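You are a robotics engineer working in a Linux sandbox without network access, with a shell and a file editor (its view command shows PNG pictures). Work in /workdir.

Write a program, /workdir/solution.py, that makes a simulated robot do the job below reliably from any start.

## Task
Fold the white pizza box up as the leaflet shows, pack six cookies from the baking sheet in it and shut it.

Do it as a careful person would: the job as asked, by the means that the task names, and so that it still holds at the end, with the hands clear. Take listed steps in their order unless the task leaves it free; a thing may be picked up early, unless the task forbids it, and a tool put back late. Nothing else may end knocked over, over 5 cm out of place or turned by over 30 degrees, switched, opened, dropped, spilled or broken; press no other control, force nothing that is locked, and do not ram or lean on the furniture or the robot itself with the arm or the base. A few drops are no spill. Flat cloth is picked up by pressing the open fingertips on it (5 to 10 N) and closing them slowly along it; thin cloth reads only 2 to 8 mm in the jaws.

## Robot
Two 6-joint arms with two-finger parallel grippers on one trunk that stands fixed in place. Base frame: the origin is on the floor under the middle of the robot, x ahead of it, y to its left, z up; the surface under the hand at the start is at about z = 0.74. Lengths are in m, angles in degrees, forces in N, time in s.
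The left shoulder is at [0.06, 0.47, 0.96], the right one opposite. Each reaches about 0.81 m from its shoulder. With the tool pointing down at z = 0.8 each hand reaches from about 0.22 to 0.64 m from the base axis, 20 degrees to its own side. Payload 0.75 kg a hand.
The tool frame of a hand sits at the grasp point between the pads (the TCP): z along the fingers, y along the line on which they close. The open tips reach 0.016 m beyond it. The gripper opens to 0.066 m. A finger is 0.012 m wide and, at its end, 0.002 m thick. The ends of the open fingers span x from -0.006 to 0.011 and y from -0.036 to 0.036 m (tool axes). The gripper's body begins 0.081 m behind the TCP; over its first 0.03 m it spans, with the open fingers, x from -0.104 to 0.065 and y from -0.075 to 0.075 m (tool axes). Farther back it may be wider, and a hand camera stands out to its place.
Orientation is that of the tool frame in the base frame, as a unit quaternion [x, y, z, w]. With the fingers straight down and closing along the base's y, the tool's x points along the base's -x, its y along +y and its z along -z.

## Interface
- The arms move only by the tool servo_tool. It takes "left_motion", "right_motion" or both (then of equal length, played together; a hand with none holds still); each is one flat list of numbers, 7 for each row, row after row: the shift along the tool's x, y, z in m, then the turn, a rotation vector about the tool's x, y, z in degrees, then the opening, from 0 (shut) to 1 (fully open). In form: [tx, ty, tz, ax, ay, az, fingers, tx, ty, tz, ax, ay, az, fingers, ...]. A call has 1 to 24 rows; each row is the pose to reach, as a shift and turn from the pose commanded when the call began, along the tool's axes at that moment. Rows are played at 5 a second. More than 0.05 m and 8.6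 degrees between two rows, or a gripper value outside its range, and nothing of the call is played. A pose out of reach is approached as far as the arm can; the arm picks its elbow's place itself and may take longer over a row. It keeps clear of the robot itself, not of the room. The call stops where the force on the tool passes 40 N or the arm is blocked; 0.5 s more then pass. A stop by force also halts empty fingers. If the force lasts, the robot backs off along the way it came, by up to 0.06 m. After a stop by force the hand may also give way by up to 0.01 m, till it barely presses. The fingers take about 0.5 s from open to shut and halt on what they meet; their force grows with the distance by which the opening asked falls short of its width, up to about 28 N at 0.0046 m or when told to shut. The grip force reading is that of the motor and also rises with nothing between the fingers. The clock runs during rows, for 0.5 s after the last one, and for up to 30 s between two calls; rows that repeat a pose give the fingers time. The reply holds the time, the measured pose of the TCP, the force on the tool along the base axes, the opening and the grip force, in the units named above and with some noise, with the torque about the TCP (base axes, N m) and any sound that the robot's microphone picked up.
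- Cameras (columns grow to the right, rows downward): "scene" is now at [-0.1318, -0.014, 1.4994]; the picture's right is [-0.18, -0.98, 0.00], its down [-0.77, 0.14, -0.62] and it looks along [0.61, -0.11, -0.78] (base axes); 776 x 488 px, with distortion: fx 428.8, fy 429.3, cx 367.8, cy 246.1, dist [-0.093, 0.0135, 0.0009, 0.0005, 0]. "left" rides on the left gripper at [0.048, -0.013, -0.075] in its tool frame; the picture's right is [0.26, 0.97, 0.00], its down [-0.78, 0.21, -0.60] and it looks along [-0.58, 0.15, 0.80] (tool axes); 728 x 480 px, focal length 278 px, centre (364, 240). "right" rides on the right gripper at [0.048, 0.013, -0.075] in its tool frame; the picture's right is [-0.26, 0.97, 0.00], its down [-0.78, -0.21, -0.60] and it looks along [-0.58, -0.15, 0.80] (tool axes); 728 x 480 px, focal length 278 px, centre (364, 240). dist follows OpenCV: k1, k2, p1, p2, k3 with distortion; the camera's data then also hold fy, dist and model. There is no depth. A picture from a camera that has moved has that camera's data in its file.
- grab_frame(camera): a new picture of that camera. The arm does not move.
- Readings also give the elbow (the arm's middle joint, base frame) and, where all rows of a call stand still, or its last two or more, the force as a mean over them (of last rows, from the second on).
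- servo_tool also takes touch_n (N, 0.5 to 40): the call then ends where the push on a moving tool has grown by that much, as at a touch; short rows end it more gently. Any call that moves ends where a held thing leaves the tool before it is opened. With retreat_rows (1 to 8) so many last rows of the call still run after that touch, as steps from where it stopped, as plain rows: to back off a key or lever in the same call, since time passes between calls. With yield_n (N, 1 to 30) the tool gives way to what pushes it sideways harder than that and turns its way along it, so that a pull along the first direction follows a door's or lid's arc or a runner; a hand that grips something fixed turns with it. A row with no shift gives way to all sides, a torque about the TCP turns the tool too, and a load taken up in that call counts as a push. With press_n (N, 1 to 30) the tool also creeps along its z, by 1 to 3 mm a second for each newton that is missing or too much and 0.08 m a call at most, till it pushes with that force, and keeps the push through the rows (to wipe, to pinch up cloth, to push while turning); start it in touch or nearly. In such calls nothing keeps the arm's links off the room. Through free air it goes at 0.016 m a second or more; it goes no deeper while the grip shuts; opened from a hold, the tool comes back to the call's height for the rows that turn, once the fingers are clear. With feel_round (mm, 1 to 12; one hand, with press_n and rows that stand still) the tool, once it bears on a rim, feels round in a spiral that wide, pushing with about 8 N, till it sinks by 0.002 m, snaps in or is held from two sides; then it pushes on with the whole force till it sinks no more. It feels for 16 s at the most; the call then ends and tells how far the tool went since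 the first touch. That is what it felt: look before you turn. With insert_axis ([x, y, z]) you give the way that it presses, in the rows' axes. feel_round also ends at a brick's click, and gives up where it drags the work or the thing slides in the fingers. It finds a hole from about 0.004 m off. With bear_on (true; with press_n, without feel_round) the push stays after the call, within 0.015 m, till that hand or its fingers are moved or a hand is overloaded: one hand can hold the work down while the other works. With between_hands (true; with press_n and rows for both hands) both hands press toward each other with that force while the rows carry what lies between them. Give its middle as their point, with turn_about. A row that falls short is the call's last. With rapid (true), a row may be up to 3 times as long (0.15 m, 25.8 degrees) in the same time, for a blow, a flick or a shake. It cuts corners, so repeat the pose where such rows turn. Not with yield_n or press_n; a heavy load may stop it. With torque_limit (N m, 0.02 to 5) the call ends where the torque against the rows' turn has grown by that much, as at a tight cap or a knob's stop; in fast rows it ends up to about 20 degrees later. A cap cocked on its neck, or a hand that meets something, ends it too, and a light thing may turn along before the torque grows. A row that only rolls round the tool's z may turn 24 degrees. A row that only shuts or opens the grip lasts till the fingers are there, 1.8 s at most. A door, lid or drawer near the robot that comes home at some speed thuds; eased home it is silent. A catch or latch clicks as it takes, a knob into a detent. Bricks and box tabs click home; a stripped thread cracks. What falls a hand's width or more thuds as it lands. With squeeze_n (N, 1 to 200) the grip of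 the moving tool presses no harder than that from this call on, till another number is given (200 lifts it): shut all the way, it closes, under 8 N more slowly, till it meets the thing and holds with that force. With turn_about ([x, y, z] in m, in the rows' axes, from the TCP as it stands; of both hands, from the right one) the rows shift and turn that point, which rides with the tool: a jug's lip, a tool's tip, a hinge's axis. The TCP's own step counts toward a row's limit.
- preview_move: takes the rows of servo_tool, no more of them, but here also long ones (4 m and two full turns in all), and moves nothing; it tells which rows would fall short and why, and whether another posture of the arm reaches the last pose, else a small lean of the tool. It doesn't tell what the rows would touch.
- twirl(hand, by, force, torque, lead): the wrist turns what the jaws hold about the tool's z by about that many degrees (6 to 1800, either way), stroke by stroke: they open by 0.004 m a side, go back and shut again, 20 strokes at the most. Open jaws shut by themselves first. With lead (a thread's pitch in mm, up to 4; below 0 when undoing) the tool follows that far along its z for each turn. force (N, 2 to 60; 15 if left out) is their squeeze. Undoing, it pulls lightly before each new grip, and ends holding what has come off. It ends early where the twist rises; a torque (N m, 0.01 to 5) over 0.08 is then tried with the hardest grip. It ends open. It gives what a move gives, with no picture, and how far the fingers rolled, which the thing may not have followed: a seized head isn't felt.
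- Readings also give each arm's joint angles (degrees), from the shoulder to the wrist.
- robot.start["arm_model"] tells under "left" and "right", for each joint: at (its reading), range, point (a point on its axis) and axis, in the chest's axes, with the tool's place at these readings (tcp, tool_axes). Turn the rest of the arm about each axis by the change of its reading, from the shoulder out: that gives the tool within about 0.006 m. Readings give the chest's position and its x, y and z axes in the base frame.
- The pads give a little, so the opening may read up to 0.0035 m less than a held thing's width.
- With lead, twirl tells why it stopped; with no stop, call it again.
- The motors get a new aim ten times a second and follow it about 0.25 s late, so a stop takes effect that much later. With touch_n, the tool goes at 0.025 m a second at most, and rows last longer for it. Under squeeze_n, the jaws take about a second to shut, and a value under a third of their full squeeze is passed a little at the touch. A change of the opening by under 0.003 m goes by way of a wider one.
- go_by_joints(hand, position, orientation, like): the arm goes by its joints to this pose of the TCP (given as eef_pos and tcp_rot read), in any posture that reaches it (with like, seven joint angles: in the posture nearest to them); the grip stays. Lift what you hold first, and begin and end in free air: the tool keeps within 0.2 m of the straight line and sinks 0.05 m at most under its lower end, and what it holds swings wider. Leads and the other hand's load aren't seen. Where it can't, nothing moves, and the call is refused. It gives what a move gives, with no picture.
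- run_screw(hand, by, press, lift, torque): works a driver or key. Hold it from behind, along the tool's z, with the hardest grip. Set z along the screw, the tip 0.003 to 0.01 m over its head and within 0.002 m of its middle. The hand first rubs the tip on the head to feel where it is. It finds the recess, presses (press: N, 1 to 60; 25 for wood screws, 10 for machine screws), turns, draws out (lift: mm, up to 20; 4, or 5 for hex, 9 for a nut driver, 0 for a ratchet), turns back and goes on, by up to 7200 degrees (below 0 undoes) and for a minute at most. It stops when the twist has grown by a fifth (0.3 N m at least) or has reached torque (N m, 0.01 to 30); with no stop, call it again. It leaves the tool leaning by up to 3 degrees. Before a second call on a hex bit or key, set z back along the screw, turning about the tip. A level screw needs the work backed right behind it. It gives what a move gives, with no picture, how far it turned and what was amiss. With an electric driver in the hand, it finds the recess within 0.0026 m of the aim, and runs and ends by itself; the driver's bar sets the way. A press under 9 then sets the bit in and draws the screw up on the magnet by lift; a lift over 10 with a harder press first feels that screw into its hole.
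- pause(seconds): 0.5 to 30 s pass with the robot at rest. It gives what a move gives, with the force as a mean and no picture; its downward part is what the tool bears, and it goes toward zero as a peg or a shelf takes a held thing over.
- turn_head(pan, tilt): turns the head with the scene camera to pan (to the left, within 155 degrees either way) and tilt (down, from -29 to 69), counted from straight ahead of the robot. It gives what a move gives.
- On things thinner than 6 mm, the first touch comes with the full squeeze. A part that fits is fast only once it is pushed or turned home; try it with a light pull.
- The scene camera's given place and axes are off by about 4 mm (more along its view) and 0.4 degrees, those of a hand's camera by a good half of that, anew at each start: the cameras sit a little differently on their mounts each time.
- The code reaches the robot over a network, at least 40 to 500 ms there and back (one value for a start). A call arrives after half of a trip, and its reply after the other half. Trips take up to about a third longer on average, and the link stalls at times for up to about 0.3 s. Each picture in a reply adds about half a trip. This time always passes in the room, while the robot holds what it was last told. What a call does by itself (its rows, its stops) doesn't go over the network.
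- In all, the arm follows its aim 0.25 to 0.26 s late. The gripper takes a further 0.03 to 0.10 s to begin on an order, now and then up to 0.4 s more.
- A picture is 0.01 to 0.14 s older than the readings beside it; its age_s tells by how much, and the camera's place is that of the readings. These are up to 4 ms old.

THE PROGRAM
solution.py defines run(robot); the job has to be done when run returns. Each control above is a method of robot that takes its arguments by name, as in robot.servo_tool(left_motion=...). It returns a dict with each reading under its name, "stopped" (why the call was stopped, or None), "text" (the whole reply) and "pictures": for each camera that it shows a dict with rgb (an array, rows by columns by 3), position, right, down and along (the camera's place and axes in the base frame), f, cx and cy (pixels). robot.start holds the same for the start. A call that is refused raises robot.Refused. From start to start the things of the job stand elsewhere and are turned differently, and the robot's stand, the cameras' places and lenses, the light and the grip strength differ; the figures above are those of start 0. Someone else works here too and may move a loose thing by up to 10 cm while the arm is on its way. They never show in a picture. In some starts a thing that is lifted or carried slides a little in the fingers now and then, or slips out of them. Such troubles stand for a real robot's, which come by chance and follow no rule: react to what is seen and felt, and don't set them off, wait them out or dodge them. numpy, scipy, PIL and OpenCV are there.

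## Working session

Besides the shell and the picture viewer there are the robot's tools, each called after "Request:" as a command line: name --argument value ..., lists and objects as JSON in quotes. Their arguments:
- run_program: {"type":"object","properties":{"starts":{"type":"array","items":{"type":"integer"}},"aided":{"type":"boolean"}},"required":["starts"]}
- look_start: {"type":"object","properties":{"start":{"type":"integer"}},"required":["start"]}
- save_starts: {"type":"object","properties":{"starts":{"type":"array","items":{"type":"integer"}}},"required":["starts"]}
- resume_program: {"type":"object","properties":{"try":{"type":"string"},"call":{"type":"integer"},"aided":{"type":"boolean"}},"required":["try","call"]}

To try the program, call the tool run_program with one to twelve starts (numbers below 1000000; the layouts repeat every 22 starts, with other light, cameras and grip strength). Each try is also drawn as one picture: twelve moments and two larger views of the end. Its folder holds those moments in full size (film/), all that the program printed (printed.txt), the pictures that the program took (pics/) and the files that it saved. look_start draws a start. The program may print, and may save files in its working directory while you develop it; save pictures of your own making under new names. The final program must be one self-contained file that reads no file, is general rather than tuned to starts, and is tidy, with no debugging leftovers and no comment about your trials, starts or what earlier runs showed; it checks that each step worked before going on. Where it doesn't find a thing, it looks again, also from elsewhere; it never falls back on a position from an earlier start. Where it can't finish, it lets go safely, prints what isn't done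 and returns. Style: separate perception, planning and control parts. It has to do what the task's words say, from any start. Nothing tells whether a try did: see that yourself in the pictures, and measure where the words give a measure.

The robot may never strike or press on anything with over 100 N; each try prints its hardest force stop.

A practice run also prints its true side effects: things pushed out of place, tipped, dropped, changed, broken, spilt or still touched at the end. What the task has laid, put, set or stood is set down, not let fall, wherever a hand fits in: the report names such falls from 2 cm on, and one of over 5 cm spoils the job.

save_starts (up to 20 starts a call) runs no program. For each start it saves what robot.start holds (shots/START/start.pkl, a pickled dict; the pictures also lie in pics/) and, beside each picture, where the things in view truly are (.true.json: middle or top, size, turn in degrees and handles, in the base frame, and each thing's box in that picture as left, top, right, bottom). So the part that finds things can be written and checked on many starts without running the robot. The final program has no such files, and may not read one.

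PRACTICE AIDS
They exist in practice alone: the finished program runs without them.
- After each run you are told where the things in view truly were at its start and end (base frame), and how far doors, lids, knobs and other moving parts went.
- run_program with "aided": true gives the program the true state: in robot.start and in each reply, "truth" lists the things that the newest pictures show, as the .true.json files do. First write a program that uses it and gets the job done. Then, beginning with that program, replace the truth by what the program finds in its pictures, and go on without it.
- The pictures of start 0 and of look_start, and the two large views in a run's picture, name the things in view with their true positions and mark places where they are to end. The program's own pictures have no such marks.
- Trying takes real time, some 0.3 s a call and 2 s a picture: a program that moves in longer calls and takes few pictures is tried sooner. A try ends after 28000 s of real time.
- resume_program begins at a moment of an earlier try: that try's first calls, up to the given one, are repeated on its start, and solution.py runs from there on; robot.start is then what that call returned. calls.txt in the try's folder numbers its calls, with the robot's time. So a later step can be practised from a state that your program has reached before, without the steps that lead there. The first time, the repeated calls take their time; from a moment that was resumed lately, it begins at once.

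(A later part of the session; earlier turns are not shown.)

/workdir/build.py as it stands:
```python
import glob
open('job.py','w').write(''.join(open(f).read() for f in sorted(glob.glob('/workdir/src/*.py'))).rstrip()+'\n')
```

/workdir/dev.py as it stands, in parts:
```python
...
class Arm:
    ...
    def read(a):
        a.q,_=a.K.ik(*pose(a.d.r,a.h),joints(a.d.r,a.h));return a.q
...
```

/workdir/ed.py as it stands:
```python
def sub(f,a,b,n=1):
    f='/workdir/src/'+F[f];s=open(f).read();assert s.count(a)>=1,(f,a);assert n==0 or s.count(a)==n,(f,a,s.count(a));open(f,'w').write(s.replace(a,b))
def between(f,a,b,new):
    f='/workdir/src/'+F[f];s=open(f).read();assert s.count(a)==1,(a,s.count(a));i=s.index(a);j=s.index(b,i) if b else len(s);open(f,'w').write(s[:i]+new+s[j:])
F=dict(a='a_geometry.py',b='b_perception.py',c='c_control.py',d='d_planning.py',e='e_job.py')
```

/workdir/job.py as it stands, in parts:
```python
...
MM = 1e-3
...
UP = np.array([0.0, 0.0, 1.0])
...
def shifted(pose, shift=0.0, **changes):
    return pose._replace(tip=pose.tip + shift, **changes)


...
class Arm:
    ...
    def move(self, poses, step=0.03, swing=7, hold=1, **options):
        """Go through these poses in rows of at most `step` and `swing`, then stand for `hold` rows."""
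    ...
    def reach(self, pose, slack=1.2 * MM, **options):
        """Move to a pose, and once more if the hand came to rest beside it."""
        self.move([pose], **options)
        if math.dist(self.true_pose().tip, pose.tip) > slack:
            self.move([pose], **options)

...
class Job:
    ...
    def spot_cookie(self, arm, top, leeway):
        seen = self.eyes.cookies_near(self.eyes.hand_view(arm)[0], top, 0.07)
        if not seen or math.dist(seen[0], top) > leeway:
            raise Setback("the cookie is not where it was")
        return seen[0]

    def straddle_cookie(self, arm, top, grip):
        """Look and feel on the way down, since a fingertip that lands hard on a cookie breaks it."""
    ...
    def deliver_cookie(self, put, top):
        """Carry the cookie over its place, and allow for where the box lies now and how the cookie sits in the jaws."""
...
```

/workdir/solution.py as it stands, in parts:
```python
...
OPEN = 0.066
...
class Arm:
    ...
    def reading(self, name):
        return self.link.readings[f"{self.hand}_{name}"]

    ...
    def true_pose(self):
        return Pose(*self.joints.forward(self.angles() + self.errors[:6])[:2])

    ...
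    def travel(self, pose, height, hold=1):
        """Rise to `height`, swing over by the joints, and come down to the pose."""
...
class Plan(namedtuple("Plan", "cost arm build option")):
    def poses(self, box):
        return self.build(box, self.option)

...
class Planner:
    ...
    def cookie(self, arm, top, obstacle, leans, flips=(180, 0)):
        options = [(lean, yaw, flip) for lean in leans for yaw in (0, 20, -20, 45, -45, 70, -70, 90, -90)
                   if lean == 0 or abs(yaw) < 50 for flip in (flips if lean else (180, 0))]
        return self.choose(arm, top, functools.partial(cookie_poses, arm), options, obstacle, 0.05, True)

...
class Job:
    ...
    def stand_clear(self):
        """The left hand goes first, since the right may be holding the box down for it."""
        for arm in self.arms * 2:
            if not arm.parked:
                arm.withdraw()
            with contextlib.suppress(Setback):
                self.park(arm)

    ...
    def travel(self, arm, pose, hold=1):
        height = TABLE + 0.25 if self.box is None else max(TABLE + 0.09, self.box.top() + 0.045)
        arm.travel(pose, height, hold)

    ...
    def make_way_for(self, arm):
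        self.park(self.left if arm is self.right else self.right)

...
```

View /workdir/v/a.png

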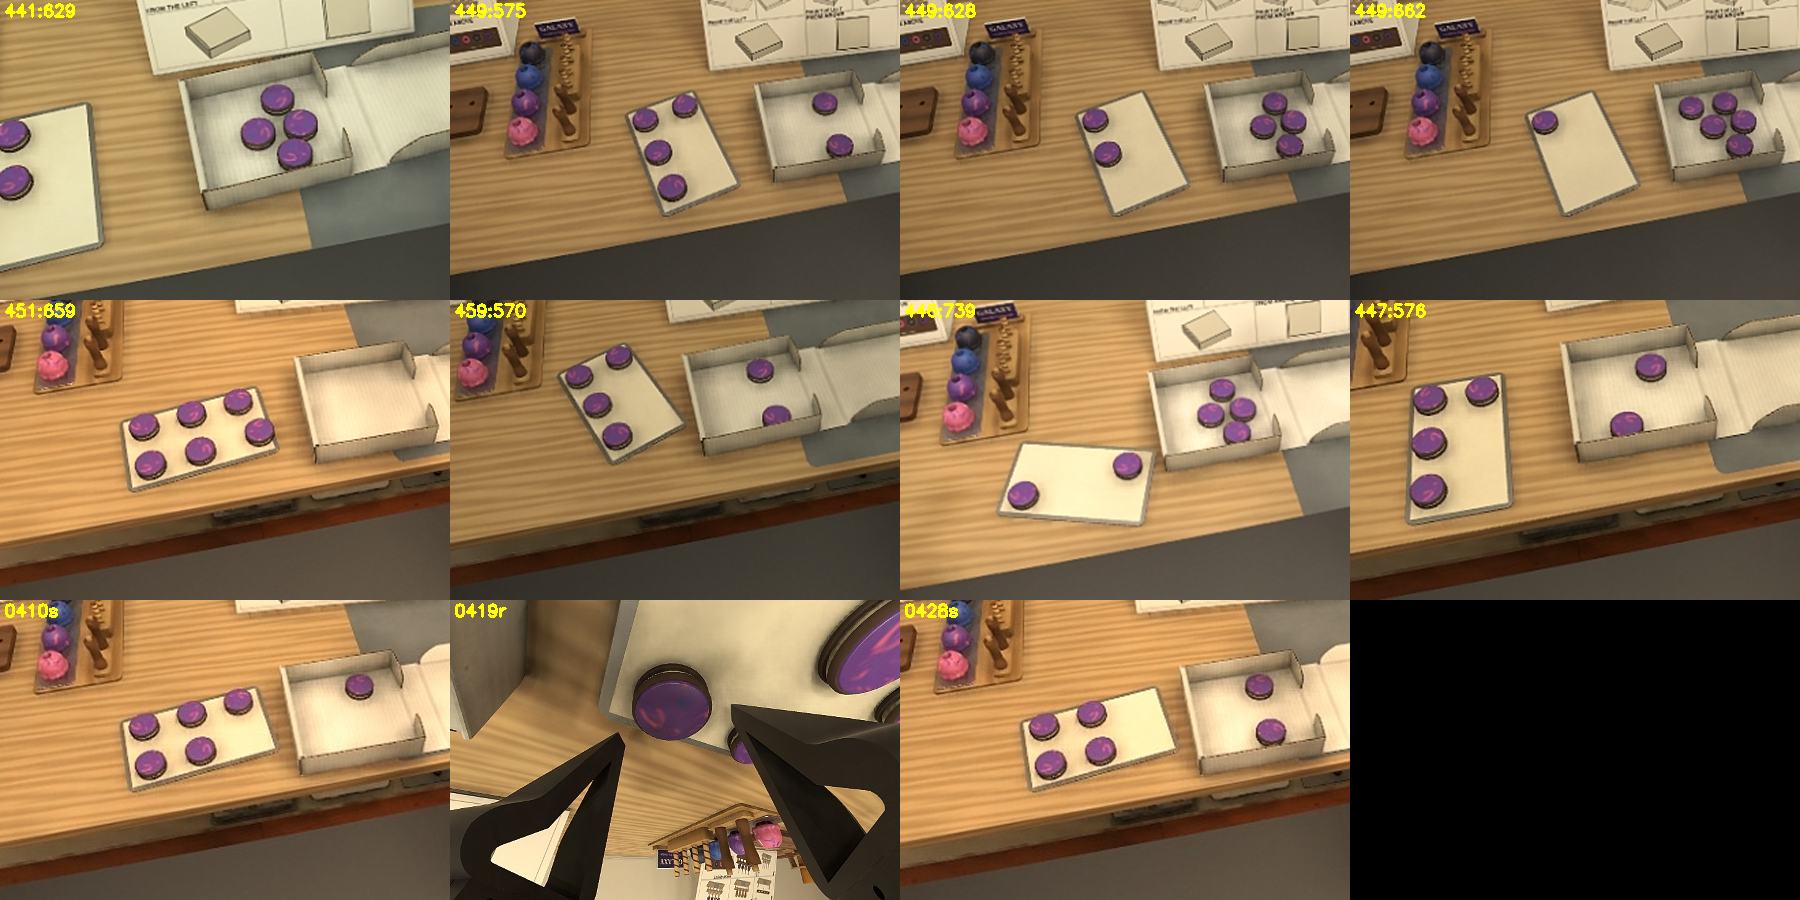

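```bash
cd /workdir && cat > /tmp/e3.py <<'EOF'
from ed import *
between('e','    def straddle_cookie(','    def deliver_cookie(','''    def straddle_cookie(self, arm, top, grip):
        """Go down in short stages with a look before each, since a fingertip that lands hard on a cookie breaks it."""
        arm.reach(shifted(grip, UP * 25 * MM))
        self.spot_cookie(arm, top, 9 * MM)
        arm.move([shifted(grip, UP * 10 * MM)], step=5 * MM)
        self.spot_cookie(arm, top, 9 * MM)
        arm.reach(grip)

''')
EOF
PYTHONPATH=/workdir python3 /tmp/e3.py && python3 build.py && awk 'length>120' job.py; grep -n "def straddle_cookie" -A12 job.py; grep -n "def slot_tops" -A6 job.py
python3 - <<'EOF'
import glob,re,numpy as np
# how far the later looks put the cookie from the first look, by height
R=[]
for f in glob.glob('runs/075_*/**/log.txt',recursive=True):
    L=open(f).read().split('\n');on=False
    for a,b in zip(L,L[1:]):
        if ' cookie ' in a and '!!' not in a: on=False
        if 'ON COOKIE' in a: on=True
        m=re.search(r'down \w \[\S+ \S+ (\S+)\]',a);n=re.search(r'near (\d)( \[(\S+) (\S+))?',b)
        if m and n and not on: R.append((float(m.group(1)),np.hypot(float(n.group(3)),float(n.group(4))) if n.group(2) else 99))
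R=np.array(R)
for lo,hi in((0,8),(8,13),(13,20),(20,35)):
    d=R[(R[:,0]>=lo)&(R[:,0]<hi),1];print(lo,hi,len(d),np.percentile(d,[50,90,99,100]).round(1))
EOF
for s in 446 449 454 456 457 459 551 448 445 451; do echo -n "$s: "; awk '/plan lock/{p=1} /## placing/{p=0} p' $(find runs/075_start$s -name log.txt) | grep -o "offset.*\|firm\|wt=[0-9]*\|click\|STOP\|r \[[-0-9 ]*\] e" | sed 's/r \[\S* \S* \(.*\)\] e/z\1/; s/wt=//' | tr '\n' ' '; echo; done
```

```text
2240:    def straddle_cookie(self, arm, top, grip):
2241-        """Go down in short stages with a look before each, since a fingertip that lands hard on a cookie breaks it."""
2242-        arm.reach(shifted(grip, UP * 25 * MM))
2243-        self.spot_cookie(arm, top, 9 * MM)
2244-        arm.move([shifted(grip, UP * 10 * MM)], step=5 * MM)
2245-        self.spot_cookie(arm, top, 9 * MM)
2246-        arm.reach(grip)
2247-
2248-    def deliver_cookie(self, put, top):
2249-        """Carry the cookie over its place, and allow for where the box lies now and how the cookie sits in the jaws."""
2250-        arm, before, view = put.arm, self.box, None
2251-        self.travel(arm, put.poses(top)[0]._replace(opening=None))
2252-        with contextlib.suppress(Setback):
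1352:def slot_tops(box):
1353-    return [box.at(x, y, 1.5) + UP * COOKIE_HEIGHT for x, y in SLOTS]
1354-
1355-
1356-def anchor_poses(box, option):
1357-    """Hold the tray down by the front wall's rim."""
1358-    lean, sideways, x = option
0 8 21 [1.4 5.  5.7 5.8]
8 13 38 [2.2 3.6 5.2 5.7]
13 20 87 [2.2 3.2 3.7 4.5]
20 35 145 [ 1.   2.2  3.4 59.5]
446: 90 z59 70 z57 70 70 z53 70 click click z52 80 z52 81 83 z52 84 93 z50 94 firm z57 94 z58 94 z55 94 94 z50 94 z49 94 z49 95 z87 95 95 91 
449: 90 z56 69 69 z54 69 z54 69 z53 72 74 z53 77 click click 90 z51 93 firm z57 94 z58 94 z54 94 94 z50 94 z49 94 z49 94 z86 94 94 90 
454: 90 z57 70 z54 70 70 z52 71 click click z50 81 z50 82 92 z49 93 94 z49 95 firm z61 95 z58 95 z56 95 95 z45 95 z38 95 z87 95 95 90 
456: 90 z56 70 70 z50 70 z50 71 z49 77 80 click click z48 80 93 z47 95 firm z57 95 z59 95 z58 95 95 z35 95 z85 95 95 90 
457: 90 z59 70 z53 70 70 z53 71 click click z51 80 z51 81 86 z51 89 92 z50 95 firm z60 95 z59 95 z56 95 94 z48 95 z48 95 z48 95 z85 95 95 90 
459: 90 z57 70 z54 70 70 z52 70 z52 70 z51 79 click click 80 z51 80 92 z49 94 firm z62 94 z56 94 93 z50 94 z50 94 z50 95 z88 95 95 86 
551: 91 z60 70 z54 70 70 z47 70 z47 70 z46 71 74 z21 74 74 z87 74 91 offset 2 z90 74 z67 74 91 z60 74 z56 74 74 z49 74 z49 75 z49 77 79 click click z48 80 90 z47 92 firm z62 92 z52 92 z56 92 92 z47 93 z47 93 z46 94 z90 94 94 90 
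448: 90 z58 68 z56 68 67 z52 68 z52 68 z52 68 70 z51 71 click click 88 z49 90 firm z58 90 z58 90 z54 90 90 z49 90 z49 90 z49 91 z88 91 91 91 
445: 90 z56 70 z54 70 70 z53 71 click click z52 80 z51 81 85 z51 86 91 z50 92 firm z60 93 z57 93 93 z49 93 z49 93 z48 95 z86 95 95 90 
451: 91 z58 69 z55 69 69 z54 69 z53 69 z53 76 click click 80 z52 84 92 z51 94 firm z55 94 z58 94 z55 94 94 z49 94 z49 94 z49 94 z89 94 94 91 
```

```bash
cd /workdir && cat > variant.py <<'EOF'
def test(j):
    for i,top in enumerate(sorted(j.eyes.cookies,key=lambda t:t[1])[:4]):
        arm=(j.right,j.left)[i%2]
        take=j.planner.cookie(arm,top,None,range(0,36,5))
        if take.cost>20: continue
        j.make_way_for(arm)
        try:
            j.travel(arm,take.poses(top)[0]._replace(opening=OPEN))
            top=j.spot_cookie(arm,top,.025)
            grip=take.poses(top)[1]._replace(opening=OPEN);grip=shifted(grip,grip.axes[:,1]*.03)
            arm.reach(shifted(grip,UP*.025));o=[]
            for rise in(10,7,4,1,-2):
                arm.move([shifted(grip,UP*rise*MM)],step=5*MM)
                c='crash' in j.link.readings['text']
                o.append(f'{rise}:z{(arm.true_pose().tip[2]-grip.tip[2])*1e3:.1f} F{arm.reading("force")[2]:.0f}'+' CRASH'*c)
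                if c: break
                arm.reach(shifted(grip,UP*.025))
            print(arm.hand,take.option,*o)
        except Setback as x: print(x)
        j.stand_clear()
    raise TimeoutError('dev end')
Job.fold_sides=test
EOF
cp devrun.py solution.py
```

```text
(no output)
```

Request:
run_program --starts '[8,5]' --aided true

```text
start 8: the program ran to its end; ended at 247 s after 138 calls; force stops 0; side effects: cookie broken; cookie broken; picture: runs/076_start8/film.png
truly, at the start (base frame, m): white pizza box middle [0.379, -0.275, 0.741], turned 168.0 degrees; cookie middle [0.478, 0.087, 0.753], turned -64.0 degrees; white pizza box inside top [0.379, -0.276, 0.743], turned 168.0 degrees; cookie middle [0.323, -0.01, 0.753], turned 146.0 degrees; cookie middle [0.487, 0.008, 0.753], turned -14.0 degrees; cookie middle [0.405, -0.001, 0.753], turned -114.0 degrees; cookie middle [0.396, 0.079, 0.753], turned -164.0 degrees; cookie middle [0.315, 0.07, 0.753], turned 96.0 degrees; white pizza box right front ear middle [0.287, -0.125, 0.741], turned to -0.0 degrees (shut 90.0, open 0.0); white pizza box front wall middle [0.405, -0.151, 0.741], turned to -0.0 degrees (shut 90.0, open 0.0); white pizza box wall top middle [0.41, -0.125, 0.741], turned to -0.0 degrees (shut 90.0, open 0.0); white pizza box inner wall middle [0.416, -0.098, 0.741], turned to 0.0 degrees (shut 90.0, open 0.0); white pizza box right side middle [0.261, -0.25, 0.741], turned to 0.0 degrees (shut 90.0, open 0.0); baking sheet middle [0.401, 0.039, 0.742], turned -84.0 degrees; white pizza box left front ear middle [0.523, -0.174, 0.741], turned to -0.0 degrees (shut 90.0, open 0.0); white pizza box left side middle [0.498, -0.299, 0.741], turned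 to 0.0 degrees (shut 90.0, open 0.0)
truly, at the end (base frame, m): white pizza box middle [0.38, -0.276, 0.742], turned 168.0 degrees; cookie middle [0.479, 0.087, 0.753], turned -64.0 degrees; white pizza box inside top [0.38, -0.278, 0.743], turned 168.0 degrees; cookie middle [0.397, 0.079, 0.753], turned -164.0 degrees; cookie middle [0.489, 0.011, 0.753], turned -14.0 degrees; cookie middle [0.406, -0.003, 0.753], turned -114.0 degrees; cookie middle [-8.6, 0.7, -59.991], turned 96.0 degrees; cookie middle [-8.6, 1.7, -59.991], turned 145.0 degrees; white pizza box lid middle [0.33, -0.517, 0.741], turned to 0.0 degrees (shut 90.0, open 0.0); white pizza box right lid wing middle [0.221, -0.498, 0.742], turned to 0.0 degrees (shut 90.0, open 0.0); white pizza box back wall middle [0.355, -0.399, 0.742], turned to -0.0 degrees (shut 90.0, open 0.0); white pizza box right back ear middle [0.237, -0.374, 0.742], turned to 0.0 degrees (shut 90.0, open 0.0); white pizza box left lid wing middle [0.438, -0.543, 0.741], turned to 0.0 degrees (shut 90.0, open 0.0); white pizza box lid flap middle [0.306, -0.631, 0.741], turned to -0.0 degrees (shut 90.0, open 0.0); white pizza box left back ear middle [0.473, -0.423, 0.742], turned to 0.0 degrees (shut 90.0, open 0.0); white pizza box right side middle [0.262, -0.252, 0.742], turned to 0.0 degrees (shut 90.0, open 0.0)
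truly, parts that move: white pizza box right front ear turns from 90 (shut) to 0 (open) degrees: -0 at the start, -0 to -0 on the way, 0 at the end; white pizza box front wall turns from 90 (shut) to 0 (open) degrees: -0 at the start, -0 to -0 on the way, -0 at the end; white pizza box wall top turns from 90 (shut) to 0 (open) degrees: -0 at the start, -0 to 0.3 on the way, 0.3 at the end; white pizza box inner wall turns from 90 (shut) to 0 (open) degrees: 0 at the start, 0 to 0 on the way, 0 at the end; white pizza box right side turns from 90 (shut) to 0 (open) degrees: 0 at the start, 0 to 0 on the way, 0 at the end; white pizza box left front ear turns from 90 (shut) to 0 (open) degrees: -0 at the start, -0 to -0 on the way, 0 at the end; white pizza box left side turns from 90 (shut) to 0 (open) degrees: 0 at the start, 0 to 0 on the way, 0 at the end; white pizza box lid turns from 90 (shut) to 0 (open) degrees: 0 at the start, 0 to 0 on the way, 0 at the end
right (0, 0, 0) 10:z12.0 F7 7:z11.9 F11 4:z12.0 F13 1:z11.9 F16 -2:z-3.8 F1 CRASH
left (0, 0, 0) 10:z12.6 F7 7:z12.5 F8 4:z12.0 F13 1:z12.2 F14 -2:z12.1 F17
right (15, 0, 0) 10:z13.7 F9 7:z13.6 F10 4:z13.8 F9 1:z13.6 F14 -2:z13.3 F17
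left (0, 0, 0) 10:z12.6 F3 7:z12.4 F15 4:z12.3 F13 1:z12.3 F16 -2:z-2.6 F2 CRASH
Gave up at: dev end. Not done: folding the sides up, folding the ears in, folding and locking the front wall, folding the lid's wings and flap, packing six cookies, shutting the lid.

start 5: the program ran to its end; ended at 214 s after 140 calls; force stops 0; side effects: cookie broken; picture: runs/076_start5/film.png
truly, at the start (base frame, m): white pizza box middle [0.311, -0.299, 0.741], turned -157.0 degrees; cookie middle [0.36, 0.05, 0.753], turned -3.0 degrees; white pizza box inside top [0.312, -0.301, 0.743], turned -157.0 degrees; cookie middle [0.298, 0.147, 0.753], turned 147.0 degrees; cookie middle [0.378, 0.128, 0.753], turned 47.0 degrees; cookie middle [0.28, 0.069, 0.753], turned 97.0 degrees; cookie middle [0.458, 0.109, 0.753], turned -53.0 degrees; cookie middle [0.439, 0.032, 0.753], turned -103.0 degrees; baking sheet middle [0.369, 0.089, 0.742], turned 77.0 degrees; white pizza box left side middle [0.423, -0.253, 0.741], turned to 0.0 degrees (shut 90.0, open 0.0); white pizza box left front ear middle [0.373, -0.135, 0.741], turned to -0.0 degrees (shut 90.0, open 0.0); white pizza box front wall middle [0.263, -0.183, 0.741], turned to -0.0 degrees (shut 90.0, open 0.0); white pizza box wall top middle [0.252, -0.158, 0.741], turned to 0.0 degrees (shut 90.0, open 0.0); stand pillar middle [0.466, 0.252, 0.789], turned -90.0 degrees; white pizza box inner wall middle [0.242, -0.133, 0.741], turned to 0.0 degrees (shut 90.0, open 0.0); stand pillar middle [0.518, 0.252, 0.789], turned -90.0 degrees
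truly, at the end (base frame, m): white pizza box middle [0.312, -0.304, 0.742], turned -157.0 degrees; cookie middle [0.36, 0.053, 0.753], turned -3.0 degrees; white pizza box inside top [0.313, -0.305, 0.743], turned -157.0 degrees; cookie middle [0.299, 0.147, 0.753], turned 147.0 degrees; cookie middle [0.379, 0.128, 0.753], turned 47.0 degrees; cookie middle [0.275, 0.068, 0.753], turned 98.0 degrees; cookie middle [0.443, 0.033, 0.753], turned -103.0 degrees; cookie middle [-8.65, 1.7, -59.991], turned -53.0 degrees; white pizza box right back ear middle [0.25, -0.466, 0.742], turned to 0.0 degrees (shut 90.0, open 0.0); white pizza box back wall middle [0.361, -0.42, 0.742], turned to -0.0 degrees (shut 90.0, open 0.0); white pizza box right lid wing middle [0.307, -0.577, 0.741], turned to 0.0 degrees (shut 90.0, open 0.0); white pizza box lid middle [0.408, -0.531, 0.741], turned to 0.0 degrees (shut 90.0, open 0.0); white pizza box right side middle [0.201, -0.35, 0.742], turned to 0.0 degrees (shut 90.0, open 0.0); pink ice cream ball middle [0.476, 0.34, 0.771], turned -20.0 degrees; white pizza box left back ear middle [0.472, -0.373, 0.742], turned to 0.0 degrees (shut 90.0, open 0.0); stand pillar middle [0.466, 0.252, 0.789], turned -90.0 degrees
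truly, parts that move: white pizza box left side turns from 90 (shut) to 0 (open) degrees: 0 at the start, 0 to 0 on the way, 0 at the end; white pizza box left front ear turns from 90 (shut) to 0 (open) degrees: -0 at the start, -0 to -0 on the way, 0 at the end; white pizza box front wall turns from 90 (shut) to 0 (open) degrees: -0 at the start, -0.1 to -0 on the way, -0 at the end; white pizza box wall top turns from 90 (shut) to 0 (open) degrees: 0 at the start, 0 to 0.3 on the way, 0.3 at the end; white pizza box inner wall turns from 90 (shut) to 0 (open) degrees: 0 at the start, 0 to 0 on the way, -0 at the end; white pizza box left back ear turns from 90 (shut) to 0 (open) degrees: 0 at the start, 0 to 0 on the way, 0 at the end; white pizza box right back ear turns from 90 (shut) to 0 (open) degrees: 0 at the start, 0 to 0 on the way, 0 at the end; white pizza box back wall turns from 90 (shut) to 0 (open) degrees: -0 at the start, -0 to 0.1 on the way, -0 at the end
right (10, 0, 0) 10:z15.1 F6 7:z14.7 F14 4:z14.7 F14 1:z14.8 F15 -2:z14.5 F15
left (0, 0, 0) 10:z13.1 F7 7:z13.2 F11 4:z13.0 F17 1:z13.2 F18 -2:z12.8 F21
right (0, 0, 0) 10:z14.4 F7 7:z14.0 F14 4:z13.7 F17 1:z13.7 F20 -2:z13.8 F16
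left (0, 0, 0) 10:z13.2 F7 7:z13.2 F10 4:z13.0 F13 1:z12.9 F16 -2:z-0.7 F0 CRASH
Gave up at: dev end. Not done: folding the sides up, folding the ears in, folding and locking the front wall, folding the lid's wings and flap, packing six cookies, shutting the lid.
```

```bash
cd /workdir && PYTHONPATH=/workdir python3 -c "
from ed import *
sub('e','arm.move([shifted(grip, UP * 10 * MM)], step=5 * MM)','arm.move([shifted(grip, UP * 8 * MM)], step=5 * MM)')" && python3 build.py && awk 'length>120' job.py; cp job.py solution.py; cp -r src /tmp/src_077; python3 -c "import solution"
```

```text
(no output)
```

Request:
run_program --starts '[660,662,666,667,670,671,672,673,674,676,677,678]'

```text
start 660: the program ran to its end; ended at 1549 s after 776 calls; force stops 3, the hardest at 40 N; side effects: none; picture: runs/077_start660/film.png
truly, at the start (base frame, m): white pizza box middle [0.443, -0.223, 0.741], turned -161.0 degrees; cookie middle [0.407, 0.16, 0.753], turned -161.0 degrees; white pizza box inside top [0.443, -0.225, 0.743], turned -161.0 degrees; cookie middle [0.338, 0.068, 0.753], turned 149.0 degrees; cookie middle [0.489, 0.172, 0.753], turned -61.0 degrees; cookie middle [0.501, 0.093, 0.753], turned -11.0 degrees; cookie middle [0.419, 0.081, 0.753], turned -111.0 degrees; cookie middle [0.326, 0.148, 0.753], turned 99.0 degrees; white pizza box right front ear middle [0.288, -0.142, 0.741], turned to -0.0 degrees (shut 90.0, open 0.0); baking sheet middle [0.413, 0.12, 0.742], turned -81.0 degrees; white pizza box wall top middle [0.393, -0.078, 0.741], turned to -0.0 degrees (shut 90.0, open 0.0); white pizza box inner wall middle [0.385, -0.053, 0.741], turned to 0.0 degrees (shut 90.0, open 0.0); white pizza box front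 wall middle [0.402, -0.104, 0.741], turned to -0.0 degrees (shut 90.0, open 0.0); white pizza box right side middle [0.329, -0.262, 0.741], turned to 0.0 degrees (shut 90.0, open 0.0); stand pillar middle [0.566, 0.302, 0.789], turned -90.0 degrees; white pizza box left front ear middle [0.516, -0.064, 0.741], turned to -0.0 degrees (shut 90.0, open 0.0)
truly, at the end (base frame, m): pink ice cream ball middle [0.576, 0.39, 0.771], turned -20.0 degrees; stand pillar middle [0.566, 0.302, 0.789], turned -90.0 degrees; purple t-shirt middle [0.389, -0.757, 0.771]; white pizza box back wall middle [0.459, -0.171, 0.766], turned to 87.6 degrees (shut 90.0, open 0.0); stand pillar middle [0.618, 0.302, 0.789], turned -90.0 degrees; purple ice cream ball middle [0.646, 0.39, 0.771], turned 120.0 degrees; white pizza box right lid wing middle [0.363, -0.077, 0.767], turned to 92.1 degrees (shut 90.0, open 0.0); baking sheet middle [0.413, 0.124, 0.742], turned -83.0 degrees
truly, parts that move: white pizza box right front ear turns from 90 (shut) to 0 (open) degrees: -0 at the start, -3.5 to 147.7 on the way, 89.6 at the end; white pizza box wall top turns from 90 (shut) to 0 (open) degrees: -0 at the start, -0.2 to 97.1 on the way, 93.9 at the end; white pizza box inner wall turns from 90 (shut) to 0 (open) degrees: 0 at the start, 0 to 110.3 on the way, 85.2 at the end; white pizza box front wall turns from 90 (shut) to 0 (open) degrees: -0 at the start, -0.2 to 90.6 on the way, 89.4 at the end; white pizza box right side turns from 90 (shut) to 0 (open) degrees: 0 at the start, 0 to 136.9 on the way, 89.6 at the end; white pizza box left front ear turns from 90 (shut) to 0 (open) degrees: -0 at the start, -6.6 to 144.2 on the way, 89.6 at the end; white pizza box right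 back ear turns from 90 (shut) to 0 (open) degrees: 0 at the start, -1 to 161.9 on the way, 90 at the end; white pizza box right lid wing turns from 90 (shut) to 0 (open) degrees: 0 at the start, 0 to 161.9 on the way, 92.1 at the end
Done: the box is folded, packed with six cookies and shut.

start 662: the program ran to its end; ended at 1268 s after 740 calls; force stops 1, the hardest at 40 N; side effects: none; picture: runs/077_start662/film.png
truly, at the start (base frame, m): white pizza box middle [0.307, -0.201, 0.741], turned 152.0 degrees; cookie middle [0.506, 0.218, 0.753], turned -34.0 degrees; white pizza box inside top [0.307, -0.202, 0.743], turned 152.0 degrees; cookie middle [0.425, 0.21, 0.753], turned 66.0 degrees; cookie middle [0.515, 0.139, 0.753], turned -84.0 degrees; cookie middle [0.433, 0.13, 0.753], turned 16.0 degrees; cookie middle [0.343, 0.201, 0.753], turned 166.0 degrees; cookie middle [0.352, 0.122, 0.753], turned 116.0 degrees; white pizza box front wall middle [0.367, -0.09, 0.741], turned to -0.0 degrees (shut 90.0, open 0.0); white pizza box wall top middle [0.38, -0.066, 0.741], turned to -0.0 degrees (shut 90.0, open 0.0); white pizza box inner wall middle [0.393, -0.042, 0.741], turned to 0.0 degrees (shut 90.0, open 0.0); white pizza box right front ear middle [0.261, -0.031, 0.741], turned to 0.0 degrees (shut 90.0, open 0.0); white pizza box left front ear middle [0.474, -0.145, 0.741], turned to -0.0 degrees (shut 90.0, open 0.0); white pizza box right side middle [0.201, -0.144, 0.741], turned to 0.0 degrees (shut 90.0, open 0.0); white pizza box left side middle [0.414, -0.258, 0.741], turned to 0.0 degrees (shut 90.0, open 0.0); stand pillar middle [0.466, 0.352, 0.789], turned -90.0 degrees
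truly, at the end (base frame, m): stand pillar middle [0.466, 0.352, 0.789], turned -90.0 degrees; pink ice cream ball middle [0.476, 0.44, 0.771], turned -20.0 degrees; stand pillar middle [0.518, 0.352, 0.789], turned -90.0 degrees; purple t-shirt middle [0.289, -0.707, 0.771]; purple ice cream ball middle [0.546, 0.44, 0.771], turned 120.0 degrees; wafer roll middle [0.566, 0.352, 0.783], turned -90.0 degrees; wafer roll middle [0.602, 0.352, 0.783], turned -90.0 degrees; blue ice cream ball middle [0.616, 0.44, 0.771], turned -90.0 degrees; topping board middle [0.601, 0.4, 0.755], turned -90.0 degrees; baking sheet middle [0.429, 0.17, 0.742], turned 96.0 degrees; wafer roll middle [0.638, 0.352, 0.783], turned -90.0 degrees; white pizza box back wall middle [0.433, -0.134, 0.766], turned to 87.4 degrees (shut 90.0, open 0.0); checked dishcloth middle [0.551, -0.7, 0.742]; cone stand base middle [0.566, 0.705, 0.749], turned -90.0 degrees; wafer roll middle [0.674, 0.352, 0.783], turned -90.0 degrees
truly, parts that move: white pizza box front wall turns from 90 (shut) to 0 (open) degrees: -0 at the start, -0.1 to 90.6 on the way, 89.4 at the end; white pizza box wall top turns from 90 (shut) to 0 (open) degrees: -0 at the start, -0 to 97.6 on the way, 93.9 at the end; white pizza box inner wall turns from 90 (shut) to 0 (open) degrees: 0 at the start, 0 to 110.2 on the way, 85.3 at the end; white pizza box right front ear turns from 90 (shut) to 0 (open) degrees: 0 at the start, -4.7 to 148.8 on the way, 89.6 at the end; white pizza box left front ear turns from 90 (shut) to 0 (open) degrees: -0 at the start, -5.6 to 149.4 on the way, 89.6 at the end; white pizza box right side turns from 90 (shut) to 0 (open) degrees: 0 at the start, 0 to 137.7 on the way, 90.2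 at the end; white pizza box left side turns from 90 (shut) to 0 (open) degrees: 0 at the start, 0 to 138.3 on the way, 89.7 at the end; white pizza box left lid wing turns from 90 (shut) to 0 (open) degrees: 0 at the start, 0 to 164.3 on the way, 95.1 at the end
Done: the box is folded, packed with six cookies and shut.

start 666: the program ran to its end; ended at 1262 s after 749 calls; force stops 1, the hardest at 43 N; side effects: none; picture: runs/077_start666/film.png
truly, at the start (base frame, m): white pizza box middle [0.374, -0.221, 0.741], turned 175.0 degrees; cookie middle [0.397, 0.12, 0.753], turned -47.0 degrees; white pizza box inside top [0.374, -0.223, 0.743], turned 175.0 degrees; cookie middle [0.32, 0.142, 0.753], turned -97.0 degrees; cookie middle [0.343, 0.221, 0.753], turned 3.0 degrees; cookie middle [0.297, 0.064, 0.753], turned 163.0 degrees; cookie middle [0.373, 0.041, 0.753], turned -147.0 degrees; cookie middle [0.42, 0.198, 0.753], turned 53.0 degrees; white pizza box front wall middle [0.386, -0.096, 0.741], turned to -0.0 degrees (shut 90.0, open 0.0); white pizza box wall top middle [0.388, -0.068, 0.741], turned to -0.0 degrees (shut 90.0, open 0.0); white pizza box inner wall middle [0.391, -0.042, 0.741], turned to 0.0 degrees (shut 90.0, open 0.0); white pizza box left front ear middle [0.506, -0.105, 0.741], turned to -0.0 degrees (shut 90.0, open 0.0); baking sheet middle [0.358, 0.131, 0.742], turned -17.0 degrees; white pizza box right front ear middle [0.266, -0.083, 0.741], turned to -0.0 degrees (shut 90.0, open 0.0); white pizza box left side middle [0.495, -0.232, 0.741], turned to 0.0 degrees (shut 90.0, open 0.0); white pizza box right side middle [0.254, -0.21, 0.741], turned to 0.0 degrees (shut 90.0, open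 0.0)
truly, at the end (base frame, m): white pizza box middle [0.446, -0.11, 0.741], turned -176.0 degrees; pink ice cream ball middle [0.526, 0.34, 0.771], turned -20.0 degrees; stand pillar middle [0.516, 0.252, 0.789], turned -90.0 degrees; white pizza box back wall middle [0.453, -0.211, 0.766], turned to 88.9 degrees (shut 90.0, open 0.0); purple ice cream ball middle [0.596, 0.34, 0.771], turned 120.0 degrees; stand pillar middle [0.568, 0.252, 0.789], turned -90.0 degrees; white pizza box right lid wing middle [0.355, -0.119, 0.767], turned to 90.6 degrees (shut 90.0, open 0.0); purple t-shirt middle [0.339, -0.807, 0.771]; white pizza box right side middle [0.349, -0.116, 0.766], turned to 89.5 degrees (shut 90.0, open 0.0); baking sheet middle [0.358, 0.131, 0.742], turned -16.0 degrees; white pizza box lid middle [0.446, -0.116, 0.786], turned to 93.1 degrees (shut 90.0, open 0.0); cone stand base middle [0.616, 0.605, 0.749], turned -90.0 degrees; wafer roll middle [0.616, 0.252, 0.783], turned -90.0 degrees
truly, parts that move: white pizza box front wall turns from 90 (shut) to 0 (open) degrees: -0 at the start, -0.5 to 90.6 on the way, 89.4 at the end; white pizza box wall top turns from 90 (shut) to 0 (open) degrees: -0 at the start, -0 to 97 on the way, 91.6 at the end; white pizza box inner wall turns from 90 (shut) to 0 (open) degrees: 0 at the start, 0 to 110.2 on the way, 87.5 at the end; white pizza box left front ear turns from 90 (shut) to 0 (open) degrees: -0 at the start, -5.1 to 152.7 on the way, 89.6 at the end; white pizza box right front ear turns from 90 (shut) to 0 (open) degrees: -0 at the start, -5.2 to 148.4 on the way, 89.6 at the end; white pizza box left side turns from 90 (shut) to 0 (open) degrees: 0 at the start, 0 to 137.9 on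 the way, 89.5 at the end; white pizza box right side turns from 90 (shut) to 0 (open) degrees: 0 at the start, 0 to 138 on the way, 89.5 at the end; white pizza box back wall turns from 90 (shut) to 0 (open) degrees: -0 at the start, -1.2 to 90.5 on the way, 88.9 at the end
Done: the box is folded, packed with six cookies and shut.

start 667: the program ran to its end; ended at 1466 s after 777 calls; force stops 1, the hardest at 40 N; side effects: none; picture: runs/077_start667/film.png
truly, at the start (base frame, m): white pizza box middle [0.468, -0.192, 0.741], turned 178.0 degrees; cookie middle [0.363, 0.146, 0.753], turned 140.0 degrees; white pizza box inside top [0.468, -0.194, 0.743], turned 178.0 degrees; cookie middle [0.445, 0.225, 0.753], turned -170.0 degrees; cookie middle [0.527, 0.145, 0.753], turned -20.0 degrees; cookie middle [0.527, 0.225, 0.753], turned -70.0 degrees; cookie middle [0.363, 0.226, 0.753], turned 90.0 degrees; cookie middle [0.445, 0.145, 0.753], turned -120.0 degrees; white pizza box right front ear middle [0.351, -0.061, 0.741], turned to -0.0 degrees (shut 90.0, open 0.0); white pizza box right side middle [0.347, -0.188, 0.741], turned to 0.0 degrees (shut 90.0, open 0.0); white pizza box front wall middle [0.472, -0.067, 0.741], turned to -0.0 degrees (shut 90.0, open 0.0); white pizza box wall top middle [0.473, -0.039, 0.741], turned to -0.0 degrees (shut 90.0, open 0.0); white pizza box inner wall middle [0.474, -0.012, 0.741], turned to 0.0 degrees (shut 90.0, open 0.0); baking sheet middle [0.445, 0.185, 0.742], turned -90.0 degrees; white pizza box right back ear middle [0.343, -0.313, 0.741], turned to 0.0 degrees (shut 90.0, open 0.0); white pizza box left front ear middle [0.592, -0.069, 0.741], turned to -0.0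 degrees (shut 90.0, open 0.0)
truly, at the end (base frame, m): purple t-shirt middle [0.439, -0.757, 0.771]; baking sheet middle [0.445, 0.185, 0.742], turned -90.0 degrees; pink ice cream ball middle [0.626, 0.39, 0.771], turned -20.0 degrees; white pizza box back wall middle [0.474, -0.169, 0.766], turned to 90.0 degrees (shut 90.0, open 0.0); stand pillar middle [0.616, 0.302, 0.789], turned -90.0 degrees
truly, parts that move: white pizza box right front ear turns from 90 (shut) to 0 (open) degrees: -0 at the start, -1.4 to 149 on the way, 89.6 at the end; white pizza box right side turns from 90 (shut) to 0 (open) degrees: 0 at the start, 0 to 134.6 on the way, 89.4 at the end; white pizza box front wall turns from 90 (shut) to 0 (open) degrees: -0 at the start, -0.6 to 90.6 on the way, 89.5 at the end; white pizza box wall top turns from 90 (shut) to 0 (open) degrees: -0 at the start, -0.6 to 83.2 on the way, 81.6 at the end; white pizza box inner wall turns from 90 (shut) to 0 (open) degrees: 0 at the start, 0 to 128.4 on the way, 97.4 at the end; white pizza box right back ear turns from 90 (shut) to 0 (open) degrees: 0 at the start, -1.2 to 163.3 on the way, 89.7 at the end; white pizza box left front ear turns from 90 (shut) to 0 (open) degrees: -0 at the start, -6.3 to 145.6 on the way, 89.6 at the end; white pizza box back wall turns from 90 (shut) to 0 (open) degrees: -0 at the start, -0.9 to 90.5 on the way, 90 at the end
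folding the front wall and locking it: the inner wall did not roll in
Done: the box is folded, packed with six cookies and shut.

start 670: the program ran to its end; ended at 1547 s after 760 calls; force stops 0; side effects: none; picture: runs/077_start670/film.png
truly, at the start (base frame, m): white pizza box middle [0.413, -0.247, 0.741], turned 149.0 degrees; cookie middle [0.528, 0.15, 0.753], turned -70.0 degrees; white pizza box inside top [0.412, -0.248, 0.743], turned 149.0 degrees; cookie middle [0.446, 0.07, 0.753], turned -120.0 degrees; cookie middle [0.364, 0.15, 0.753], turned 90.0 degrees; cookie middle [0.364, 0.07, 0.753], turned 140.0 degrees; cookie middle [0.446, 0.15, 0.753], turned -170.0 degrees; cookie middle [0.528, 0.07, 0.753], turned -20.0 degrees; baking sheet middle [0.446, 0.11, 0.742], turned -90.0 degrees; stand pillar middle [0.566, 0.302, 0.789], turned -90.0 degrees; white pizza box right side middle [0.31, -0.185, 0.741], turned to 0.0 degrees (shut 90.0, open 0.0); white pizza box right front ear middle [0.375, -0.076, 0.741], turned to 0.0 degrees (shut 90.0, open 0.0); white pizza box front wall middle [0.478, -0.139, 0.741], turned to -0.0 degrees (shut 90.0, open 0.0); stand pillar middle [0.618, 0.302, 0.789], turned -90.0 degrees; white pizza box wall top middle [0.492, -0.115, 0.741], turned to -0.0 degrees (shut 90.0, open 0.0); white pizza box inner wall middle [0.505, -0.092, 0.741], turned to 0.0 degrees (shut 90.0, open 0.0)
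truly, at the end (base frame, m): pink ice cream ball middle [0.576, 0.39, 0.771], turned -20.0 degrees; stand pillar middle [0.566, 0.302, 0.789], turned -90.0 degrees; purple t-shirt middle [0.389, -0.757, 0.771]; white pizza box back wall middle [0.455, -0.187, 0.766], turned to 87.4 degrees (shut 90.0, open 0.0); stand pillar middle [0.618, 0.302, 0.789], turned -90.0 degrees; purple ice cream ball middle [0.646, 0.39, 0.771], turned 120.0 degrees; white pizza box right lid wing middle [0.364, -0.087, 0.77], turned to 89.6 degrees (shut 90.0, open 0.0)
truly, parts that move: white pizza box right side turns from 90 (shut) to 0 (open) degrees: 0 at the start, 0 to 137.2 on the way, 89.6 at the end; white pizza box right front ear turns from 90 (shut) to 0 (open) degrees: 0 at the start, -3.9 to 146.2 on the way, 89.6 at the end; white pizza box front wall turns from 90 (shut) to 0 (open) degrees: -0 at the start, -0.4 to 90.6 on the way, 89.4 at the end; white pizza box wall top turns from 90 (shut) to 0 (open) degrees: -0 at the start, -0 to 94.9 on the way, 93.6 at the end; white pizza box inner wall turns from 90 (shut) to 0 (open) degrees: 0 at the start, 0 to 110.3 on the way, 85.6 at the end; white pizza box right back ear turns from 90 (shut) to 0 (open) degrees: 0 at the start, -4.1 to 162.7 on the way, 90 at the end; white pizza box back wall turns from 90 (shut) to 0 (open) degrees: -0 at the start, -1 to 90.5 on the way, 87.4 at the end; white pizza box lid turns from 90 (shut) to 0 (open) degrees: -0 at the start, -1.2 to 92.6 on the way, 92.6 at the end
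Done: the box is folded, packed with six cookies and shut.

start 671: the program ran to its end; ended at 1340 s after 738 calls; force stops 0; side effects: none; picture: runs/077_start671/film.png
truly, at the start (base frame, m): white pizza box middle [0.446, -0.249, 0.741], turned -168.0 degrees; cookie middle [0.39, 0.085, 0.753], turned 157.0 degrees; white pizza box inside top [0.446, -0.251, 0.743], turned -168.0 degrees; cookie middle [0.381, 0.166, 0.753], turned 57.0 degrees; cookie middle [0.46, 0.176, 0.753], turned 7.0 degrees; cookie middle [0.47, 0.094, 0.753], turned 107.0 degrees; cookie middle [0.4, 0.003, 0.753], turned -103.0 degrees; cookie middle [0.48, 0.013, 0.753], turned -153.0 degrees; white pizza box right front ear middle [0.302, -0.149, 0.741], turned to -0.0 degrees (shut 90.0, open 0.0); white pizza box front wall middle [0.42, -0.126, 0.741], turned to -0.0 degrees (shut 90.0, open 0.0); white pizza box wall top middle [0.415, -0.099, 0.741], turned to -0.0 degrees (shut 90.0, open 0.0); white pizza box inner wall middle [0.409, -0.073, 0.741], turned to 0.0 degrees (shut 90.0, open 0.0); white pizza box right side middle [0.328, -0.274, 0.741], turned to 0.0 degrees (shut 90.0, open 0.0); baking sheet middle [0.43, 0.089, 0.742], turned -173.0 degrees; white pizza box left front ear middle [0.538, -0.1, 0.741], turned to -0.0 degrees (shut 90.0, open 0.0); white pizza box right back ear middle [0.354, -0.396, 0.741], turned to 0.0 degrees (shut 90.0, open 0.0)
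truly, at the end (base frame, m): white pizza box middle [0.407, -0.195, 0.741], turned -180.0 degrees; white pizza box back wall middle [0.407, -0.297, 0.766], turned to 89.0 degrees (shut 90.0, open 0.0); white pizza box right lid wing middle [0.315, -0.199, 0.767], turned to 91.4 degrees (shut 90.0, open 0.0); white pizza box lid middle [0.407, -0.201, 0.786], turned to 92.9 degrees (shut 90.0, open 0.0); white pizza box right side middle [0.31, -0.196, 0.766], turned to 89.5 degrees (shut 90.0, open 0.0); white pizza box left side middle [0.503, -0.195, 0.766], turned to 89.5 degrees (shut 90.0, open 0.0); pink ice cream ball middle [0.626, 0.34, 0.771], turned -20.0 degrees; white pizza box wall top middle [0.406, -0.097, 0.79], turned to 89.6 degrees (shut 90.0, open 0.0); white pizza box lid flap middle [0.406, -0.104, 0.763], turned to 87.1 degrees (shut 90.0, open 0.0); white pizza box inner wall middle [0.406, -0.1, 0.766], turned to 89.5 degrees (shut 90.0, open 0.0); stand pillar middle [0.616, 0.252, 0.789], turned -90.0 degrees; white pizza box front wall middle [0.406, -0.093, 0.766], turned to 89.4 degrees (shut 90.0, open 0.0); purple t-shirt middle [0.439, -0.807, 0.771]
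truly, parts that move: white pizza box right front ear turns from 90 (shut) to 0 (open) degrees: -0 at the start, -3.1 to 149.6 on the way, 89.6 at the end; white pizza box front wall turns from 90 (shut) to 0 (open) degrees: -0 at the start, -0.7 to 90.6 on the way, 89.4 at the end; white pizza box wall top turns from 90 (shut) to 0 (open) degrees: -0 at the start, -0.2 to 91.2 on the way, 89.6 at the end; white pizza box inner wall turns from 90 (shut) to 0 (open) degrees: 0 at the start, 0 to 111.6 on the way, 89.5 at the end; white pizza box right side turns from 90 (shut) to 0 (open) degrees: 0 at the start, 0 to 136.6 on the way, 89.5 at the end; white pizza box left front ear turns from 90 (shut) to 0 (open) degrees: -0 at the start, -4.6 to 150.1 on the way, 89.6 at the end; white pizza box right back ear turns from 90 (shut) to 0 (open) degrees: 0 at the start, -1.1 to 163.2 on the way, 90.3 at the end; white pizza box left side turns from 90 (shut) to 0 (open) degrees: 0 at the start, 0 to 137.6 on the way, 89.5 at the end
Done: the box is folded, packed with six cookies and shut.

start 672: the program ran to its end; ended at 1339 s after 851 calls; force stops 2, the hardest at 40 N; side effects: cookie was dropped, not set down; cookie was let fall 7 cm into its place; picture: runs/077_start672/film.png
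truly, at the start (base frame, m): white pizza box middle [0.399, -0.096, 0.741], turned -178.0 degrees; cookie middle [0.349, 0.362, 0.753], turned 68.0 degrees; white pizza box inside top [0.399, -0.097, 0.743], turned -178.0 degrees; cookie middle [0.375, 0.284, 0.753], turned 168.0 degrees; cookie middle [0.425, 0.387, 0.753], turned 18.0 degrees; cookie middle [0.401, 0.207, 0.753], turned -92.0 degrees; cookie middle [0.451, 0.31, 0.753], turned 118.0 degrees; cookie middle [0.477, 0.232, 0.753], turned -142.0 degrees; white pizza box right front ear middle [0.274, 0.028, 0.741], turned to -0.0 degrees (shut 90.0, open 0.0); white pizza box right side middle [0.278, -0.099, 0.741], turned to 0.0 degrees (shut 90.0, open 0.0); baking sheet middle [0.413, 0.297, 0.742], turned -162.0 degrees; white pizza box front wall middle [0.395, 0.03, 0.741], turned to -0.0 degrees (shut 90.0, open 0.0); white pizza box wall top middle [0.394, 0.057, 0.741], turned to -0.0 degrees (shut 90.0, open 0.0); white pizza box inner wall middle [0.393, 0.084, 0.741], turned to 0.0 degrees (shut 90.0, open 0.0); stand pillar middle [0.566, 0.402, 0.789], turned -90.0 degrees; white pizza box right back ear middle [0.282, -0.225, 0.741], turned to 0.0 degrees (shut 90.0, open 0.0)
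truly, at the end (base frame, m): purple t-shirt middle [0.389, -0.657, 0.771]; baking sheet middle [0.413, 0.297, 0.742], turned -162.0 degrees; stand pillar middle [0.566, 0.402, 0.789], turned -90.0 degrees; pink ice cream ball middle [0.576, 0.49, 0.771], turned -20.0 degrees; stand pillar middle [0.618, 0.402, 0.789], turned -90.0 degrees; white pizza box back wall middle [0.447, -0.168, 0.766], turned to 87.4 degrees (shut 90.0, open 0.0); purple ice cream ball middle [0.646, 0.49, 0.771], turned 120.0 degrees; wafer roll middle [0.666, 0.402, 0.783], turned -90.0 degrees
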